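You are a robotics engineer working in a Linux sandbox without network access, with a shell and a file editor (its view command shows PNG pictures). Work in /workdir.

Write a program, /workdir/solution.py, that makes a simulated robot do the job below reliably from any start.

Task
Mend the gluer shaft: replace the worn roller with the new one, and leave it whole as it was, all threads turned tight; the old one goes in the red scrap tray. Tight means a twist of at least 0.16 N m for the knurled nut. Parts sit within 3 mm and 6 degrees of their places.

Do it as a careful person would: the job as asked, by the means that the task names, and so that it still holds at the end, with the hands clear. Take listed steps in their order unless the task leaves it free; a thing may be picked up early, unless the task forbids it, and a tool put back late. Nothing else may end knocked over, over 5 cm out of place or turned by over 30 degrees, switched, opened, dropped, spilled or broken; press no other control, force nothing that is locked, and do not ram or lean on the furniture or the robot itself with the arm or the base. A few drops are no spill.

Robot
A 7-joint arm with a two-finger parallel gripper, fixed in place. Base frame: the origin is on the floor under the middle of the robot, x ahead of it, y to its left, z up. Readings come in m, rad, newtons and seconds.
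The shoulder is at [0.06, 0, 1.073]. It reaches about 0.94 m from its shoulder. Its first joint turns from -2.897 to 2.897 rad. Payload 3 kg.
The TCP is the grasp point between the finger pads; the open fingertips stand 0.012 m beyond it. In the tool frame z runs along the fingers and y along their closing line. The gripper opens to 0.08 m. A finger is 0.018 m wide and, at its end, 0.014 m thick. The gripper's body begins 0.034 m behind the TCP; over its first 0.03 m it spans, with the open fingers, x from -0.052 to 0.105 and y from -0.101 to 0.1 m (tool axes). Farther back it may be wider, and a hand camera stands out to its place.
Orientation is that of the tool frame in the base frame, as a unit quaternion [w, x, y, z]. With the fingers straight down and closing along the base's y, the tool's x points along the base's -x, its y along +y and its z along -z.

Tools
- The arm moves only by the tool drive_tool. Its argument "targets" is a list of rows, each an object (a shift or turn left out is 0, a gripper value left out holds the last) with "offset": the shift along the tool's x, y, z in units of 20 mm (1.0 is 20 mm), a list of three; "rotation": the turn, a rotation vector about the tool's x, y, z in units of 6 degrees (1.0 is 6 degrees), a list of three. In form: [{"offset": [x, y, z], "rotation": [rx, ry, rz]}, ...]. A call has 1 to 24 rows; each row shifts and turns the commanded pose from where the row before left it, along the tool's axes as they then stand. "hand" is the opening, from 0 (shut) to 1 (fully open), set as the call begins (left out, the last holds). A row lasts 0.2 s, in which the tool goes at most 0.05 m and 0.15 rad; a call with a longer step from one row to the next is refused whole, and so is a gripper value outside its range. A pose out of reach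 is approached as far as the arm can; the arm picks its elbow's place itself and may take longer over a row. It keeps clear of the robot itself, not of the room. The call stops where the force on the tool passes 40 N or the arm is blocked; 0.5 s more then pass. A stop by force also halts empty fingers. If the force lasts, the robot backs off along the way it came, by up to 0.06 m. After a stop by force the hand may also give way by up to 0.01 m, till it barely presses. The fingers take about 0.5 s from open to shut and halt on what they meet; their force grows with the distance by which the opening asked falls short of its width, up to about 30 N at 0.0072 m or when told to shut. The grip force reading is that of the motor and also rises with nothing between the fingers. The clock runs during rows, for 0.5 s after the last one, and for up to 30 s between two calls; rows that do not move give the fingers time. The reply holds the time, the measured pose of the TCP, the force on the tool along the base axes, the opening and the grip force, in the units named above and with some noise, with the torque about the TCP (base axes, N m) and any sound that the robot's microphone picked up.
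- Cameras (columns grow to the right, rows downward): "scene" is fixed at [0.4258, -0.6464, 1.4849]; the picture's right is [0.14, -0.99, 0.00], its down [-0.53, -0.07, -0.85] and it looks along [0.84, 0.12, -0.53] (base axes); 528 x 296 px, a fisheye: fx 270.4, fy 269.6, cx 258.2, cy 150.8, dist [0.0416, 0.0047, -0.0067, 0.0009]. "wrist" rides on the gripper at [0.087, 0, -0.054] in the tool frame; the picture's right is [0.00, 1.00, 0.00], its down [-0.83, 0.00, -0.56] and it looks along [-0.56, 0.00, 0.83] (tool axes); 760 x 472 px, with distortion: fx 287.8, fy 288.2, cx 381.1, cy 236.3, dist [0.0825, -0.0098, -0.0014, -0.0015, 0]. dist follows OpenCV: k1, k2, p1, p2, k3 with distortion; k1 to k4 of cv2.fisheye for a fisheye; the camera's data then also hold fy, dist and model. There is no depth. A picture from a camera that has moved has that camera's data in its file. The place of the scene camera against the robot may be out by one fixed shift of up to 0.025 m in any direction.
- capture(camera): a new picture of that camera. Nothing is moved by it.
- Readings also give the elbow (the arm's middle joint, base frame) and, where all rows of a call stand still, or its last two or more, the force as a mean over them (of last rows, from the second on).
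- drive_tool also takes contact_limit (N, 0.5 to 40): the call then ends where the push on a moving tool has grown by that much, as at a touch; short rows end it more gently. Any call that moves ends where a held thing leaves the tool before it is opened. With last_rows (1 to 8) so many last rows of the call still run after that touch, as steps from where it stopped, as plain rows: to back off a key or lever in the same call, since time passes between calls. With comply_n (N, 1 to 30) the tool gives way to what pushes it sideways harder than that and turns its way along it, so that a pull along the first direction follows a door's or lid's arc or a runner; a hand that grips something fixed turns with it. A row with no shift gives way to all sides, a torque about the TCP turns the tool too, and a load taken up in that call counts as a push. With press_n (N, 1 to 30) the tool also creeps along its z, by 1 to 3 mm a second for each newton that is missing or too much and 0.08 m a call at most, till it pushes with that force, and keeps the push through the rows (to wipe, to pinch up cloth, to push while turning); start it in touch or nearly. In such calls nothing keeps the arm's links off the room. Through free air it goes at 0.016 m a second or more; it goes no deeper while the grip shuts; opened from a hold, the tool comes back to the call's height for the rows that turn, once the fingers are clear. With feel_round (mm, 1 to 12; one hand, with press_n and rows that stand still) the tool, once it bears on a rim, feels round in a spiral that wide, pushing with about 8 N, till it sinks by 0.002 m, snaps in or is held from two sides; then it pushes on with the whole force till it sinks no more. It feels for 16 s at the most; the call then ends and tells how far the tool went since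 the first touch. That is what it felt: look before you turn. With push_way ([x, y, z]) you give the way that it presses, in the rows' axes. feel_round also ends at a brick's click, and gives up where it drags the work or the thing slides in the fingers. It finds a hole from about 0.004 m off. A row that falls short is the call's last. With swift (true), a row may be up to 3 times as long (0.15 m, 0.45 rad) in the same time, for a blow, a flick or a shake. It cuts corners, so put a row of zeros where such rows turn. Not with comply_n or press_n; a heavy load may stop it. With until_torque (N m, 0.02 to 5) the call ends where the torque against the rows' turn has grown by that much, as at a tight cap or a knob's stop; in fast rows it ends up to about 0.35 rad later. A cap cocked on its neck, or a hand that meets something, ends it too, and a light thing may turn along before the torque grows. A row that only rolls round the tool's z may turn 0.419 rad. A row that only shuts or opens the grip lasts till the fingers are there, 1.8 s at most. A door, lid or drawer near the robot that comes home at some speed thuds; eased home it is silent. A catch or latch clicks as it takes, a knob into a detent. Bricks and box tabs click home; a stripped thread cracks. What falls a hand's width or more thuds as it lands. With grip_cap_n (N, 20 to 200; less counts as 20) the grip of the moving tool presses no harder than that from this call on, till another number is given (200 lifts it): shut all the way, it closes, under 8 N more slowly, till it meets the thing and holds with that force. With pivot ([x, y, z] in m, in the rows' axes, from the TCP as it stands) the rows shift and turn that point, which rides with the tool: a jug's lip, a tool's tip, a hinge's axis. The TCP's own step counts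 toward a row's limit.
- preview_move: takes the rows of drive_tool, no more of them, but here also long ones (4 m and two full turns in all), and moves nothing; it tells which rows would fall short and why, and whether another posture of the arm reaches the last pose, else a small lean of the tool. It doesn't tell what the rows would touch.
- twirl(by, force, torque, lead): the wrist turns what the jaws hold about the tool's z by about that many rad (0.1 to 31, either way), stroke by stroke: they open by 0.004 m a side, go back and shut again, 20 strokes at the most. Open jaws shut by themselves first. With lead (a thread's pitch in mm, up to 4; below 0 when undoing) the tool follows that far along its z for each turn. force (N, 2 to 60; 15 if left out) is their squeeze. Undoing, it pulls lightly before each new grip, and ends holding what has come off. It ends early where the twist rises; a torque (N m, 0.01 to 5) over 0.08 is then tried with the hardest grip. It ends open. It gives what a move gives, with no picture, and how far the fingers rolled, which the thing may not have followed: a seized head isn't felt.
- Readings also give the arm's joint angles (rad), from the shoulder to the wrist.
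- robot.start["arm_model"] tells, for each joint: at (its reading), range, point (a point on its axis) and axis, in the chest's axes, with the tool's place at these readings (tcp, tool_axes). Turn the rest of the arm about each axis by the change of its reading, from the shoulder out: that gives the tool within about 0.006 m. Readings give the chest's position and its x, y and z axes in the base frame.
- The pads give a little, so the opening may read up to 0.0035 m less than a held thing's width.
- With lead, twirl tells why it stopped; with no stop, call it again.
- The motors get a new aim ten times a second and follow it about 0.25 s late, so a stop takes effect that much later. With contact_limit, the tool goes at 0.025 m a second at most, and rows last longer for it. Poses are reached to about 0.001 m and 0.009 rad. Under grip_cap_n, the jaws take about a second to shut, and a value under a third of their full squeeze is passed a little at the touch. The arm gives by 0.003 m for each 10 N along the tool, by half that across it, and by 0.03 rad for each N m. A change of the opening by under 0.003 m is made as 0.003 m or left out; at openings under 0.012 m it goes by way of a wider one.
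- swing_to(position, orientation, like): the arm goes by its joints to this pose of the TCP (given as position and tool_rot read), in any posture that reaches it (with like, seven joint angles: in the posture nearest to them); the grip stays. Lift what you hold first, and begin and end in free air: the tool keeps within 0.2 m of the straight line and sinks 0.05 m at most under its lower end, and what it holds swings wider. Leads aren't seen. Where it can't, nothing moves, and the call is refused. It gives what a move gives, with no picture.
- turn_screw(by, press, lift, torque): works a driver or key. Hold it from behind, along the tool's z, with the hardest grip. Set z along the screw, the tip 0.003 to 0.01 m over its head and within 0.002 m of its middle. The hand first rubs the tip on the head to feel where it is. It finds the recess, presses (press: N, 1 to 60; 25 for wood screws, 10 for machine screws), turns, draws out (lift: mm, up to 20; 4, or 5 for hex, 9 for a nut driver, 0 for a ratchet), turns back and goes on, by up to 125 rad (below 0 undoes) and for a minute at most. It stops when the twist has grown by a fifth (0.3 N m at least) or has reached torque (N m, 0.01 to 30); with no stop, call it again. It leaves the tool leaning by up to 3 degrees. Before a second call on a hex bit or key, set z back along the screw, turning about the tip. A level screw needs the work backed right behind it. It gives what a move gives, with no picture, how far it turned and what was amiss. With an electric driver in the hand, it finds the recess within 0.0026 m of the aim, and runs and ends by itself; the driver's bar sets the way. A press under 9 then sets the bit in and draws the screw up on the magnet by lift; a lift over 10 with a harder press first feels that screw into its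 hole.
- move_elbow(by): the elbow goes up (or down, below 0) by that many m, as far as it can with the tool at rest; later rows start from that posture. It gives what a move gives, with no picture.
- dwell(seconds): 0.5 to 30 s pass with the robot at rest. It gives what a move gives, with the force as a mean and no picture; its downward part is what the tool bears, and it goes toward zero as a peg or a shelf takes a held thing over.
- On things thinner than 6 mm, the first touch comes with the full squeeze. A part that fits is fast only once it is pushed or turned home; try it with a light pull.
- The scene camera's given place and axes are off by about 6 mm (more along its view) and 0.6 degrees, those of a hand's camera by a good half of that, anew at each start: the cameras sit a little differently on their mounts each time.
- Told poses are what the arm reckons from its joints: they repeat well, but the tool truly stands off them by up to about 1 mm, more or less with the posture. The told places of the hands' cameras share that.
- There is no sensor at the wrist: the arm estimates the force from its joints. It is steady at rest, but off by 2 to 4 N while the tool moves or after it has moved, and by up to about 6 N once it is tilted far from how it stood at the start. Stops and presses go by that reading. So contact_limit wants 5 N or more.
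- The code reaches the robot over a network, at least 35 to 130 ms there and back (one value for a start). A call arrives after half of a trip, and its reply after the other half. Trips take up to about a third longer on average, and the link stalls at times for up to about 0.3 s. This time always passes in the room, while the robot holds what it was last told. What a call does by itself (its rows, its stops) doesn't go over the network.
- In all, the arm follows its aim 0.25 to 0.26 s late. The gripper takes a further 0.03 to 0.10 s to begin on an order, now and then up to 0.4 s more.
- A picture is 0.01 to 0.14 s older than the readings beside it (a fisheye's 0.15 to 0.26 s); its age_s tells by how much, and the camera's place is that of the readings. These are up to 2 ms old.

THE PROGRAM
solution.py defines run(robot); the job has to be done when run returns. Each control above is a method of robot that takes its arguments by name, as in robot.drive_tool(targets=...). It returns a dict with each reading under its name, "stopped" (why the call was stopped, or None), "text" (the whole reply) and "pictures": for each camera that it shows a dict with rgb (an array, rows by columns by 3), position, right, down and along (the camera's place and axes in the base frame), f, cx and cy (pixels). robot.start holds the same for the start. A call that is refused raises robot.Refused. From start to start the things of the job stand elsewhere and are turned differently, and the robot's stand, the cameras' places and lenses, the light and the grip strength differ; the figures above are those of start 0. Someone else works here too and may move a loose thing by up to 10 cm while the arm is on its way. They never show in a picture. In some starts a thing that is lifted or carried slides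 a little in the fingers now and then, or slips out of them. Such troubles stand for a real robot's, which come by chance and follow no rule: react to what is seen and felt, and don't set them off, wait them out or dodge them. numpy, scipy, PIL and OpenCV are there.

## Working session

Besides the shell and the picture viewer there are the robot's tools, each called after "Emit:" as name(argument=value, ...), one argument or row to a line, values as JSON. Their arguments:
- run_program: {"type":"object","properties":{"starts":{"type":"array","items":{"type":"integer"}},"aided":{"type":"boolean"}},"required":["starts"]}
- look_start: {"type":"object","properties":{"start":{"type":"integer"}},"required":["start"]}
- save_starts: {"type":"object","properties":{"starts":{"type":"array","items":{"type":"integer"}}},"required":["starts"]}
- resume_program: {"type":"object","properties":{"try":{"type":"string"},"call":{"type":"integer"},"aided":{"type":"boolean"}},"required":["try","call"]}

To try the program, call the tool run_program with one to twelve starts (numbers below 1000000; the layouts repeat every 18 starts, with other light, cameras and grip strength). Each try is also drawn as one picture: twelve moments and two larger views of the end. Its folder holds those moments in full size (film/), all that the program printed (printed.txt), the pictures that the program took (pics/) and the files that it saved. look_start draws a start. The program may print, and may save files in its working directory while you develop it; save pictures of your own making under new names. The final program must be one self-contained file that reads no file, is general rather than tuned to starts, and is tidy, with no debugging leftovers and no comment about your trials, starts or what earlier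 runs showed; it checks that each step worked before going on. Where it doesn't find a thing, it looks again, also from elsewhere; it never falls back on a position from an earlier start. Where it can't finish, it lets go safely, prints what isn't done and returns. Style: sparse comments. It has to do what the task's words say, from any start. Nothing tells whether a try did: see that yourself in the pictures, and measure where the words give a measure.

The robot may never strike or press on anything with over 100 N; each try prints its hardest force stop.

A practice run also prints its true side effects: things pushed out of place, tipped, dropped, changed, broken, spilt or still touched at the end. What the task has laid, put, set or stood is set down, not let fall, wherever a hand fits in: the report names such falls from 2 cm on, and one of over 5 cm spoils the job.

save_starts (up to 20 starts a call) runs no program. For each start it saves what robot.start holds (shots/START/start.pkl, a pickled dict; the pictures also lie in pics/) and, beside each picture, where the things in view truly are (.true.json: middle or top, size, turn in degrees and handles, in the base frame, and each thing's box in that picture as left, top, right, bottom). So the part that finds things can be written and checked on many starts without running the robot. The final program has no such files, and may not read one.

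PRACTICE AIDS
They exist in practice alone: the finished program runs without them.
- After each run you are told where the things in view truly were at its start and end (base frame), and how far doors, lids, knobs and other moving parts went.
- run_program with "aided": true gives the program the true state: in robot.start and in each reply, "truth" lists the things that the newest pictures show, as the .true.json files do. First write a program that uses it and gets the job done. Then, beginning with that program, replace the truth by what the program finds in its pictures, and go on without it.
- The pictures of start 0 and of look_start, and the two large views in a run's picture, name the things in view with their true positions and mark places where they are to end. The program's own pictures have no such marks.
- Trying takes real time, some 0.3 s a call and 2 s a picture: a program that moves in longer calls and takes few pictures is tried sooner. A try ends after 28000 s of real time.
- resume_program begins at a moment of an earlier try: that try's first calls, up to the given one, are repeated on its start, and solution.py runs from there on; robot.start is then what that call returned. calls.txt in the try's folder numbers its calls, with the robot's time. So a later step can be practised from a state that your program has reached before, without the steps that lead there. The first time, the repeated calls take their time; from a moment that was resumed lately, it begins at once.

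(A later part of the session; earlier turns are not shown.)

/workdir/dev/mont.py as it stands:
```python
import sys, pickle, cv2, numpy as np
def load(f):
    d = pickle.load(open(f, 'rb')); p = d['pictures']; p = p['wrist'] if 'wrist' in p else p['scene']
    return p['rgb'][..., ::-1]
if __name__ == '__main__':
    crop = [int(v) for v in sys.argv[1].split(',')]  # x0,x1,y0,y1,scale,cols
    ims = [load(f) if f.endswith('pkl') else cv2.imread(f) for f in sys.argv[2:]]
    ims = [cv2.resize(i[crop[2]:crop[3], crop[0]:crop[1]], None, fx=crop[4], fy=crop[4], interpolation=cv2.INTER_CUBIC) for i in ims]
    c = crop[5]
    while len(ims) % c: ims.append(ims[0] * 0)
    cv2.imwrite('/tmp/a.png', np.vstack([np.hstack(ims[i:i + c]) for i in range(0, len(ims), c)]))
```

```bash
cd /workdir; for s in 0 12; do grep -B5 -A3 "held up" runs/016_start$s/log.txt | grep -v "find_tray\|find_standing" | cut -c1-260; echo; done
```

```text
#149 234.2 refit.thread_on n=1  p=[0.6875, 0.3354, 0.8908] F=[0.5, -0.1, -1.5] Tz=0.08 w=0.0548 g=28.9 q3=0.003  
#150 235.9 refit.thread_on.press.rest n=5 {'press_n': 10, 'comply_n': 3} p=[0.6881, 0.3349, 0.8896] F=[-0.9, -2.1, 9.0] Tz=0.0 w=0.0548 g=29.5 q3=0.007  
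#151 236.7 refit.thread_on n=1  p=[0.6875, 0.3359, 0.8897] F=[3.0, -3.1, -0.3] Tz=0.11 w=0.0548 g=28.8 q3=-0.019  
#152 238.2 refit.thread_on.press.rest n=5 {'press_n': 10, 'comply_n': 3} p=[0.6876, 0.3358, 0.8894] F=[-0.6, -4.8, 9.6] Tz=0.11 w=0.0548 g=29.2 q3=-0.019  
#153 239.2 refit.thread_on n=2  p=[0.6864, 0.3345, 0.8875] F=[1.4, -3.2, -0.2] Tz=-0.76 w=0.0548 g=29.3 q3=0.016  
>>> Trying again: the arm was held up on its way.
#154 240.2 recover.rise n=2  p=[0.6857, 0.3368, 0.9315] F=[-0.7, -0.5, 0.0] Tz=-0.12 w=0.0548 g=28.8 q3=0.026  
#156 241.2 refit.thread_on.over_shaft.travel n=1  p=[0.6887, 0.3362, 0.931] F=[0.1, -0.5, 0.1] Tz=0.05 w=0.0548 g=28.9 q3=0.019  
#157 242.0 refit.thread_on.over_shaft.square n=0  p=[0.6891, 0.3353, 0.9295] F=[-0.8, -0.4, -0.2] Tz=0.13 w=0.0548 g=28.7 q3=0.017  

#134 215.5 refit.fetch.pick._ap.approach.travel n=24  p=[0.8294, 0.2037, 0.9295] F=[-0.6, 3.3, -0.6] Tz=0.12 w=0.0643 g=0.1 q3=-0.586  ['out of reach, approached as far as the arm can: row 15 (row 15: the arm is stretched; short by 0.002 m and 0.07 rad)']
#135 216.7 refit.fetch.pick._ap.approach.travel n=1  p=[0.8311, 0.2004, 0.9302] F=[1.6, 1.2, 0.7] Tz=0.09 w=0.0643 g=0.1 q3=-0.456  
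>>> Trying again: the arm was held up on its way.
#136 219.0 recover.rest n=8  p=[0.8312, 0.2002, 0.9301] F=[1.5, 1.2, 0.6] Tz=0.08 w=0.0643 g=0.0 q3=-0.456  
#137 220.1 recover.open.rest n=1 {'hand': 0.90375} p=[0.8311, 0.2003, 0.9301] F=[1.5, 1.2, 0.7] Tz=0.07 w=0.0722 g=0.1 q3=-0.456  
#139 221.0 refit.fetch.pick._ap.approach.travel n=10  p=[0.8311, 0.2003, 0.9301] F=[1.6, 1.2, 0.7] Tz=0.08 w=0.0722 g=0.0 q3=-0.456  ['out of reach, approached as far as the arm can: row 1 (row 1: the arm is stretched; short by 0.005 m and 0.14 rad)']
>>> Trying again: the arm was held up on its way.
#140 223.2 recover.rest n=8  p=[0.8311, 0.2003, 0.9301] F=[1.5, 1.3, 0.7] Tz=0.09 w=0.0722 g=0.0 q3=-0.456  
#141 223.9 recover.open.rest n=1 {'hand': 1.0} p=[0.8311, 0.2003, 0.9301] F=[1.6, 1.2, 0.7] Tz=0.08 w=0.08 g=0.0 q3=-0.456  
#143 224.8 refit.fetch.pick._ap.approach.travel n=10  p=[0.8277, 0.1971, 0.9296] F=[0.6, 2.0, -1.2] Tz=-0.03 w=0.08 g=0.1 q3=-0.445  ['out of reach, approached as far as the arm can: row 1 (row 1: the arm is stretched; short by 0.002 m and 0.07 rad)']
>>> Trying again: the arm was held up on its way.
#144 227.0 recover.rest n=8  p=[0.8275, 0.197, 0.9294] F=[0.7, 2.0, -0.9] Tz=-0.07 w=0.08 g=0.2 q3=-0.445  
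#145 227.7 recover.open.rest n=1 {'hand': 1.0} p=[0.8275, 0.197, 0.9294] F=[0.7, 2.0, -0.9] Tz=-0.07 w=0.08 g=0.1 q3=-0.445  
#147 230.2 refit.fetch.pick._ap.approach.travel n=9  p=[0.7989, 0.1585, 0.9292] F=[0.4, 2.7, -2.9] Tz=0.02 w=0.08 g=0.1 q3=-0.332  
```

```bash
cd /workdir; grep -n "truetilt 1[0-9][0-9]\|truetilt [2-9][0-9]" runs/016_*/log.txt | cut -c1-170 | awk -F'find_' '{print $1,$2}' | awk '{k=$1 $3 $4; sub(/:[0-9]*:/,"",k); if(!(k in s)){s[k]=1; print}}'; ls runs/016_start17 | sed -n 36,50p; grep -h "slipped\|STOP.*left" runs/016_*/log.txt | cut -c1-150
R=runs/016_start17; python dev/mont.py 280,480,150,400,2,4 $R/12_*.pkl $R/39_*.pkl $R/43_*.pkl $R/44_*.pkl $R/45_*.pkl $R/07_*.pkl $R/08_*.pkl $R/42_*.pkl
```

```text
runs/016_start17/log.txt:339:       standing knurled nut [0.4109 0.5728 0.7539] share 0.71 err [-56.1  11.8 -14.1] yaw 0.0 truetilt 90 (0.2s)
36_refit.pkl
37_refit.pkl
38_refit.pkl
39_refit.pkl
40_refit.pkl
41_refit.pkl
42_refit.pkl
43_refit.pkl
44_refit.pkl
45_refit.pkl
46_tighten.pkl
47_tighten.pkl
48_tighten.pkl
49_tighten.pkl
50_tighten.pkl
#161 249.5 refit.fetch.pick.rise n=6  p=[0.3192, 0.3972, 0.8531] F=[-1.1, -0.3, -0.3] Tz=-0.09 w=0.0 g=34.1 q3=-0.028 STOP stopped in row 4: the held 
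>>> Trying again: the spacer sleeve slipped out of the fingers.
#176 267.6 refit.fetch.pick.rise n=6  p=[0.3145, 0.4018, 0.8457] F=[-0.2, -0.4, -0.5] Tz=-0.19 w=0.0 g=31.0 q3=-0.014 STOP stopped in row 4: the held 
>>> Trying again: the spacer sleeve slipped out of the fingers.
#131 195.1 scrap.park.set_down n=4  p=[0.3472, 0.3772, 0.837] F=[0.6, -0.1, 2.3] Tz=-0.04 w=0.0 g=26.7 q3=-0.002 STOP stopped in row 3: the held thing
>>> Trying again: the worn roller slipped out of the fingers.
#186 269.1 refit.fetch.pick.rise n=6  p=[0.2601, 0.6543, 0.8594] F=[0.6, -0.7, -1.1] Tz=-0.13 w=0.0 g=26.6 q3=0.082 STOP stopped in row 4: the held th
>>> Trying again: the spacer sleeve slipped out of the fingers.
#137 225.9 refit.fetch.pick.rise n=6  p=[0.6089, 0.3509, 0.8626] F=[-0.6, 0.8, -1.2] Tz=0.06 w=0.0 g=21.6 q3=-0.072 STOP stopped in row 4: the held th
>>> Trying again: the new roller slipped out of the fingers.
#152 244.9 refit.fetch.pick.rise n=6  p=[0.6011, 0.3559, 0.8769] F=[-0.2, -0.4, -2.0] Tz=0.0 w=0.0 g=22.6 q3=-0.063 STOP stopped in row 5: the held th
>>> Trying again: the new roller slipped out of the fingers.
#225 339.4 refit.fetch.pick.rise n=6  p=[0.372, 0.5875, 0.9313] F=[0.5, 1.3, -1.6] Tz=0.2 w=0.0 g=24.6 q3=0.148 STOP stopped in row 6: the held thing 
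>>> Trying again: the knurled nut slipped out of the fingers.
```

View /tmp/a.png

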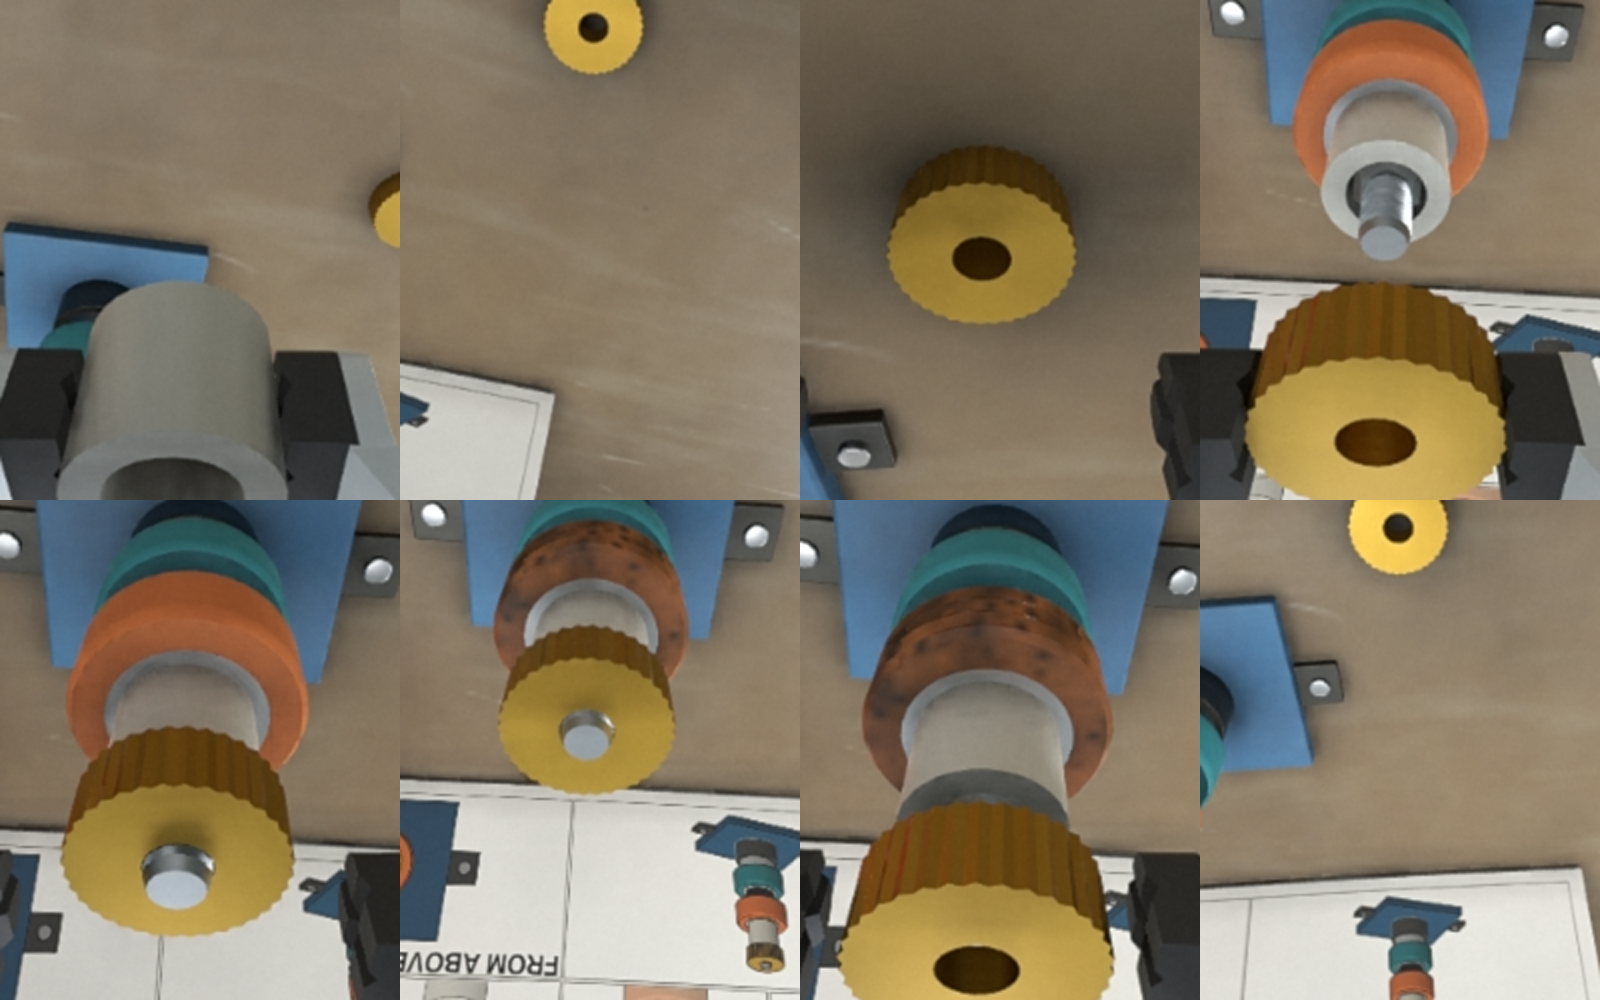

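```bash
cd /workdir; wc -l src/*.py; cat build.sh; cat src/a_head.py src/c_arm.py
```

```text
   67 src/a_head.py
  342 src/b_vision.py
  166 src/c_arm.py
  100 src/d_bench.py
  536 src/e_job.py
   70 src/z_debug.py
 1281 total
#!/bin/bash
cd /workdir
python - "$@" <<'P'
import sys
parts=['a_head','b_vision','c_arm','d_bench','e_job']+sys.argv[1:]
open('solution.py','w').write('\n\n\n'.join(open(f'src/{p}.py').read().strip('\n') for p in parts)+'\n')
P
python -c "import ast;ast.parse(open('/workdir/solution.py').read())" && wc -l solution.py
"""Replace the worn roller on the gluer shaft, using the wrist camera and touch."""
from collections import namedtuple
from itertools import product

import cv2
import numpy as np
from scipy.optimize import least_squares
from scipy.spatial.transform import Rotation

TURN = 2 * np.pi
UP = np.array([0.0, 0.0, 1.0])

# Colours are (log red/green, log blue/green), measured against the bench's wood.
WOOD, PALE, RED, BLUE = (0.0, 0.0), (-0.14, 0.17), (0.63, 0.15), (-0.55, 0.55)

# face: radius of the flat, bright top; seat: height of the part's foot over the bench when on the shaft;
# rise: how far over its middle it is gripped.
Part = namedtuple('Part', 'name radius height bore face hexed colour seat rise')
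NUT = Part('knurled nut', 0.020, 0.014, 0.00625, 0.0197, False, (0.08, -0.69), 0.127, 0.006)
SLEEVE = Part('spacer sleeve', 0.016, 0.026, 0.0101, 0.0161, False, PALE, 0.100, 0.004)
WORN = Part('worn roller', 0.028, 0.022, 0.0087, 0.0191, True, (0.20, -0.06), 0.078, 0.0058)
NEW = Part('new roller', 0.028, 0.022, 0.0087, 0.0191, True, (0.33, -0.26), 0.078, 0.011)
PARTS = NUT, SLEEVE, WORN, NEW
PLATE, TRAY = (0.055, 0.050, 0.008), (0.065, 0.050, 0.025)  # half length, half width, height
SHAFT_TIP, PITCH = 0.145, 0.00175


def heading(angle):
    return np.stack([np.cos(angle), np.sin(angle), np.zeros_like(angle)], -1)


def wrap(angle, period=TURN):
    return (angle + period / 2) % period - period / 2


def at_height(point, z):
    return np.array([point[0], point[1], z])


def apart(a, b):
    return np.linalg.norm((a - b)[..., :2], axis=-1)


def turned(vector):
    return Rotation.from_rotvec(vector).as_matrix()


def circle(centre, radius, count=36):
    return centre + radius * heading(np.arange(count) * TURN / count)


def hand_boxes(opening):
    """Low and high corners of the boxes that make up the hand, in tool axes; the fingers come first."""
    w = opening / 2
    boxes = []
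    for x, y, z0, z1 in (0.009, 0.015, -0.012, 0.012), (0.011, 0.022, -0.02, -0.012), (0.011, 0.028, -0.034, -0.02):
        boxes += [[(-x, w, z0), (x, w + y, z1)], [(-x, -w - y, z0), (x, -w, z1)]]
    boxes += [[(-0.022, -0.102, -0.1), (0.022, 0.102, -0.034)], [(-0.052, -0.022, -0.094), (0, 0.022, -0.056)],
              [(0, -0.022, -0.1), (0.107, 0.022, -0.038)], [(-0.046, -0.09, -0.16), (0.046, 0.09, -0.1)],
              [(-0.07, -0.07, -0.29), (0.07, 0.07, -0.16)]]
    return np.array(boxes)


def corners(box):
    return np.array(list(product(*box.T)))


# ---------------------------------------------------------------- moving

SHOULDER = np.array([0.06, 0.0, 1.073])
LEAST_TURN, MOST_TURN = -1.7, 3.3  # the wrist's range: the hand's yaw less the arm's bearing
ROLL, GENTLE = 0.4, 0.002  # rows for turning about the fingers, and for closing in on a touch

# yaw: the way that the camera looks; lean: how far the fingers point back under the camera.
Pose = namedtuple('Pose', 'point yaw lean', defaults=[0.0])


class Mishap(Exception):
    """A step went wrong and may be tried again."""


class Dropped(Mishap):
    """A part has left the fingers."""


class Stuck(Exception):
    """The job can't go on."""


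def bearing(point):
    return np.arctan2(point[1] - SHOULDER[1], point[0] - SHOULDER[0])


def at_radius(point, low, high):
    return at_height(SHOULDER, point[2]) + np.clip(apart(point, SHOULDER), low, high) * heading(bearing(point))


def tool_axes(yaw, lean):
    return np.array([-heading(yaw), heading(yaw + TURN / 4), -UP]).T @ turned([0, lean, 0])


def raised(pose, z):
    return pose._replace(point=at_height(pose.point, max(z, pose.point[2])))


def between(start, goal, count):
    return [Pose(*(a + (b - a) * k / count for a, b in zip(start, goal))) for k in range(1, count + 1)]


def spare_reach(pose):
    along = tool_axes(pose.yaw, pose.lean)[:, 2]
    wrist = pose.point - 0.207 * along - SHOULDER
    return 0.712 - np.hypot(np.linalg.norm(np.cross(wrist, along)) - 0.088, wrist @ along)


def clearance(pose, opening, obstacles):
    local = (obstacles - pose.point) @ tool_axes(pose.yaw, pose.lean)
    boxes = hand_boxes(opening)[:, None]
    outside = np.maximum(np.maximum(boxes[:, :, 0] - local, local - boxes[:, :, 1]), 0)
    return np.sqrt((outside ** 2).sum(2).min())


class Arm:
    """Keeps track of the commanded pose, which the robot's rows start from, and of what is held."""

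    def __init__(self, robot):
        self.robot, self.state, self.held = robot, robot.start, None
        self.pose = Pose(self.point, bearing(self.point) - self.state['joint angles'][6])
        self.sync()

    @property
    def point(self):
        return np.array(self.state['position'], float)

    @property
    def axes(self):
        return Rotation.from_quat(np.roll(self.state['tool_rot'], -1)).as_matrix()

    @property
    def twist(self):
        return self.state['torque'][2]

    def sync(self):
        self.aim = self.axes
        yaw = self.pose.yaw + wrap(np.arctan2(-self.aim[0, 1], self.aim[1, 1]) - self.pose.yaw)
        self.pose = Pose(self.point, yaw, np.arctan2(self.aim[2, 0], -self.aim[2, 2]))

    def holds(self, part):
        return abs(self.state['grip_width'] + 0.001 - 2 * part.radius) < 0.004

    def call(self, control, **arguments):
        self.state = control(**arguments)
        if self.held and self.state['grip_width'] < 2 * self.held.radius - 0.012:
            self.sync()
            part, self.held = self.held, None
            raise Dropped(f'the {part.name} slipped out of the fingers')

    def rows(self, poses):
        point, axes, rows = self.pose.point, self.aim, []
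        for pose in poses:
            new = tool_axes(pose.yaw, pose.lean)
            rows.append({'offset': ((pose.point - point) @ axes / 0.02).tolist(),
                         'rotation': (Rotation.from_matrix(axes.T @ new).as_rotvec() / np.radians(6)).tolist()})
            point, axes = pose.point, new
        return rows

    def reaches(self, poses):
        path = [pose for leg in zip([self.pose] + poses, poses) for pose in between(*leg, 4)]
        return 'short' not in self.robot.preview_move(targets=self.rows(path))['text']

    def go(self, goal, step=0.04, turn=0.14, **options):
        """Move in a straight line; False if it was stopped on the way."""
        start = self.pose
        swing = np.hypot(goal.yaw - start.yaw, goal.lean - start.lean)
        count = int(np.ceil(max(1, np.linalg.norm(goal.point - start.point) / step, swing / turn)))
        path = between(start, goal, count)
        while path:
            batch, path = path[:24], path[24:]
            self.call(self.robot.drive_tool, targets=self.rows(batch), **options)
            self.pose, self.aim = batch[-1], tool_axes(*batch[-1][1:])
            if self.state['stopped']:
                self.sync()
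                return False
        error = Rotation.from_matrix(self.aim.T @ self.axes).magnitude()
        arrived = np.linalg.norm(self.point - goal.point) < 0.008 and error < 0.05
        if not arrived or 'comply_n' in options:
            self.sync()
        return arrived or 'comply_n' in options

    def move(self, goal, **options):
        """Move through free air. Half of the error that is left goes into the next move, so that none builds up."""
        if not self.go(goal, **options):
            raise Mishap('the arm was held up on its way')
        self.pose = self.pose._replace(point=(self.pose.point + self.point) / 2)
        self.aim = self.aim @ turned(Rotation.from_matrix(self.aim.T @ self.axes).as_rotvec() / 2)

    def feel(self, goal, force):
        """Move gently up or down. Gives how far short of the goal a touch ended the move."""
        return 0.0 if self.go(goal, step=GENTLE, contact_limit=force) else abs(self.point[2] - goal.point[2])

    def is_at(self, pose):
        return np.linalg.norm(self.point - pose.point) < 0.0015 and np.allclose(self.pose[1:], pose[1:], atol=0.01)

    def rest(self, rows=1, **options):
        self.call(self.robot.drive_tool, targets=[{'offset': [0, 0, 0]}] * rows, **options)

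    def press(self, force):
        self.rest(5, press_n=force, comply_n=3)
        self.sync()

    def open(self, opening):
        self.held = None
        self.rest(hand=min(1.0, opening / 0.08))

    def shut_on(self, part, force=200):
        self.rest(hand=0.0, grip_cap_n=force)
        if not self.holds(part):
            self.open(2 * part.radius + 0.012)
            raise Mishap(f'the fingers missed the {part.name}')

    def square(self, pose):
        """Take the plain, elbow-up posture, in which poses repeat best, at a pose close to the present one."""
        joints, side = self.state['joint angles'], float(bearing(pose.point))
        axes = tool_axes(pose.yaw, pose.lean)
        try:
            self.call(self.robot.swing_to, position=pose.point.tolist(),
                      orientation=np.roll(Rotation.from_matrix(axes).as_quat(), 1).tolist(),
                      like=[side, joints[1], 0, joints[3], 0, joints[5], side - float(pose.yaw)])
        except self.robot.Refused:
            return
        self.pose, self.aim = pose, axes
        if self.state['stopped']:
            self.sync()
```

```bash
cd /workdir; cat src/d_bench.py src/z_debug.py
```

```text
# ---------------------------------------------------------------- the bench

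CARD_HALF, CARD_HEIGHT, CARD_SLOPE = 0.26, 0.26, 0.32


def within(points, place, size, margin=0.0):
    local = (points - place.point) @ turned(place.yaw * UP)
    return (np.abs(local[..., 0]) < size[0] + margin) & (np.abs(local[..., 1]) < size[1] + margin)


def cylinder(foot, radius, low, high):
    return np.vstack([circle(foot + z * UP, radius, 24) for z in np.linspace(low, high, int((high - low) / 0.012) + 2)])


class Bench:
    """What is known of the things on the bench."""

    def __init__(self, stand, card, views):
        self.stand, self.card, self.views = stand, card, views
        self.foot, self.z = stand.point, stand.point[2]
        self.tray = None
        self.fitted = [WORN, SLEEVE, NUT]
        self.loose = {}

    def stack(self):
        shaft = [cylinder(self.foot, 0.02, 0.01, 0.08), cylinder(self.foot, 0.028, 0.042, 0.064),
                 cylinder(self.foot, 0.01, 0.08, SHAFT_TIP)]
        return np.vstack(shaft + [cylinder(self.foot, p.radius, p.seat, p.seat + p.height) for p in self.fitted])

    def obstacles(self, but=None, stack=True):
        things = [box_sides(self.foot + PLATE[2] * UP, self.stand.yaw, np.array(PLATE) * k)[0] for k in (0.6, 0.8, 1)]
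        things += [circle(self.foot + side * heading(self.stand.yaw) + 0.006 * UP, 0.011, 8) for side in (-0.066, 0.066)]
        things += [cylinder(face.top, p.radius, -p.height, 0) for p, face in self.loose.items() if p is not but]
        if stack:
            things.append(self.stack())
        if self.tray:
            things += [box_sides(self.tray.point + z * UP, self.tray.yaw, np.array(TRAY) - inset)[0]
                       for z, inset in ((0.012, 0.003), (TRAY[2], 0.003), (TRAY[2], 0))]
        if self.card:
            slope = UP + CARD_SLOPE * heading(self.card.yaw)
            edge = self.card.point + np.outer(np.arange(-CARD_HALF, CARD_HALF, 0.015), heading(self.card.yaw + TURN / 4))
            things += [edge + z * slope - 0.003 * heading(self.card.yaw) for z in np.arange(0, CARD_HEIGHT, 0.02)]
        return np.vstack(things)

    def behind_card(self, points, margin=0.0):
        if not self.card:
            return np.zeros(points.shape[:-1], bool)
        return within(points, Place(self.card.point + 0.3 * heading(self.card.yaw), self.card.yaw), (0.3, CARD_HALF), margin)

    def in_tray(self, point):
        return self.tray is not None and within(point, self.tray, TRAY, -0.012)

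    def level(self, point):
        """Height of what a part stands on at this point."""
        if within(point, self.stand, PLATE):
            return self.z + PLATE[2]
        return self.z + (0.004 if self.in_tray(point) else 0)

    def scan(self, view, held=None):
        """Note where the tray and the loose parts are. Gives those that are in the picture."""
        view.hide(self.stack())
        seen = set()
        tray = find_tray(view, self.z)
        if tray and not self.behind_card(tray.point):
            self.tray = tray
            seen.add(TRAY)
        middle = view.on_level((view.lens['cx'], view.lens['cy']), self.z)
        for part in PARTS:
            if part is held or part in self.fitted:
                continue

            def possible(points):
                taken = [apart(points, face.top) < 0.02 for other, face in self.loose.items() if other is not part]
                return ~np.any(taken + [self.behind_card(points)], 0)

            face = find_standing(view, part, middle, 0.08 + view.eye[2] - self.z, possible)
            if face and self.level(face.top) > self.z:
                face = find_standing(view, part, at_height(face.top, self.level(face.top)), 0.02, possible) or face
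            if face:
                self.loose[part] = face
                seen.add(part)
        return seen

    def bare(self, point):
        """Whether the first pictures showed nothing but wood round a point."""
        rings = np.array([circle(point, radius, 18) for radius in (0.02, 0.05, 0.08)])
        samples = [view.sample(rings) for view in self.views]
        wood = [(like(tones, WOOD, 0.1) > 0.5) & (np.abs(tones[..., 0]) < 0.6) & clear for tones, clear in samples]
        return np.any(wood, 0).mean() > 0.95

    def room_at(self, point):
        room = [apart(point, self.foot) - 0.07] + [apart(point, face.top) - p.radius for p, face in self.loose.items()]
        return min(room + ([apart(point, self.tray.point) - 0.085] if self.tray else []))

    def free_spots(self):
        """Places to set a part down, the best first."""
        spots = [spot for radius in np.arange(0.15, 0.31, 0.03) for spot in circle(self.foot, radius, 30)
                 if 0.4 < apart(spot, SHOULDER) < 0.7 and self.room_at(spot) > 0.055
                 and not self.behind_card(spot, 0.12) and self.bare(spot)]
        return sorted(spots, key=lambda spot: apart(spot, self.foot) - 3 * min(self.room_at(spot), 0.1))
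# ---------------------------------------------------------------- development shim
import pickle as _pk, sys as _sys, time as _time, traceback as _tb
_LOG = open('log.txt', 'w', buffering=1); _say = print
np.set_printoptions(precision=4, suppress=True, linewidth=220)
_TN = {NUT: 'knurled nut', SLEEVE: 'long spacer sleeve', WORN: 'worn roller', NEW: 'new roller'}
def _log(*a): _say(*a, file=_LOG)
def print(*a): _log('>>>', *a); _say(*a)
_T = {}; _J = []
def _stack():
    f = _sys._getframe(2); n = []
    while f:
        if f.f_code.co_name not in ('call', 'go', 'move', '<lambda>', 'mend', 'persist', 'run', '_run', 'inner', '<listcomp>', '<genexpr>') and f.f_code.co_filename == _stack.__code__.co_filename: n.append(f.f_code.co_name)
        f = f.f_back
    return '.'.join(n[::-1])
class _Spy:
    def __init__(self, robot): self.r = robot; self.start = robot.start; self.Refused = robot.Refused; self.last = robot.start; self.n = 0; self.c = 0
    def __getattr__(self, name):
        def inner(**kw):
            where = _stack()
            try: r = getattr(self.r, name)(**kw)
            except self.Refused as e: _log('REFUSED', name, where, e); raise
            self.c += 1
            for t in r.get('truth', []): _T[t['name']] = t
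            if name == 'capture':
                self.n += 1; d = dict(r); d['last'] = {k: v for k, v in self.last.items() if k != 'pictures'}
                if _J: d['job'] = dict(wood=_J[0].wood, mount=_J[0].mount, held=_J[0].arm.held and _J[0].arm.held.name, foot=_J[0].bench and _J[0].bench.foot)
                if _SAVE: _pk.dump(d, open(f'{self.n:02d}_{where.split(".")[0]}.pkl', 'wb'))
                _log(f'#{self.c} SHOT {self.n} {where}')
            elif name == 'preview_move':
                if 'short' in r['text']: _log(f'#{self.c} preview', where, r['text'][:150])
            else:
                self.last = r
                extra = [l for l in r['text'].split('\n') if 'sound' in l or 'out of reach' in l or 'thud' in l or 'crack' in l]
                o = {k: v for k, v in kw.items() if k not in ('targets', 'position', 'orientation', 'like')}
                _log(f"#{self.c} {r['time']} {where} n={len(kw.get('targets', []))} {o or ''} p={r['position']} F={r['ft_force']} Tz={r['torque'][2]} w={r['grip_width']} g={r['grip_force']} q3={r['joint angles'][2]}", r['stopped'] and 'STOP ' + r['stopped'][:70] or '', extra or '')
            return r
        return inner
_SAVE = True
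def _wrap(name, show):
    f = globals()[name]
    def inner(*a, **k):
        t = _time.process_time(); r = f(*a, **k); s = show(r, *a)
        if s: _log('     ', name, s, f'({_time.process_time() - t:.1f}s)')
        return r
    globals()[name] = inner
def _err(face, part):
    t = _T.get(_TN[part])
    if not t: return ''
    return f"err {((face.top - t['centre'] - part.height / 2 * UP) * 1000).round(1)} yaw {np.degrees(wrap(face.yaw - np.radians(t['yaw']), TURN / 6)) * part.hexed:.1f} truetilt {t['tilt']}"
_wrap('find_standing', lambda r, v, p, *a: r and f'{p.name} {r.top} share {r.share:.2f} {_err(r, p)}')
_wrap('find_held', lambda r, v, p, *a: f'{p.name} ' + (f'{r.top} tilt {np.degrees(r.tilt[:2]).round(1)} share {r.share:.2f} {_err(r, p)}' if r else 'NONE'))
_wrap('find_on_shaft', lambda r, v, p, f: f"{p.name} gap {r if r is None else round(r * 1000, 2)} true {_T.get(_TN[p], {}).get('centre')} {_T.get(_TN[p], {}).get('yaw')}")
_wrap('find_tray', lambda r, *a: r and f"{r.point} {np.degrees(r.yaw):.1f} true {_T.get('scrap tray', {}).get('centre')}")
_wrap('find_stand', lambda r, *a: f'{r}')
_wrap('find_card', lambda r, *a: f'{r}')
_wrap('calibrate', lambda r, *a: f"{r} true {_T.get('belt roller', {}).get('centre')}")
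_approach = Job.approach
def _ap(self, part, top, leans, stack=True):
    p, o = _approach(self, part, top, leans, stack)
    _log('      approach', part.name, top, p and f'turn {p.yaw - bearing(top):.2f} lean {p.lean} open {o} room {clearance(p, o, self.bench.obstacles(part, stack)):.4f} spare {spare_reach(p):.3f}')
    return p, o
Job.approach = _ap
_init = Job.__init__
def _in(self, robot): _init(self, robot); _J.append(self)
Job.__init__ = _in
_run = run
def run(robot):
    try: _run(_Spy(robot))
    except Exception: _log(_tb.format_exc()); raise
    _log('cpu', _time.process_time())
```

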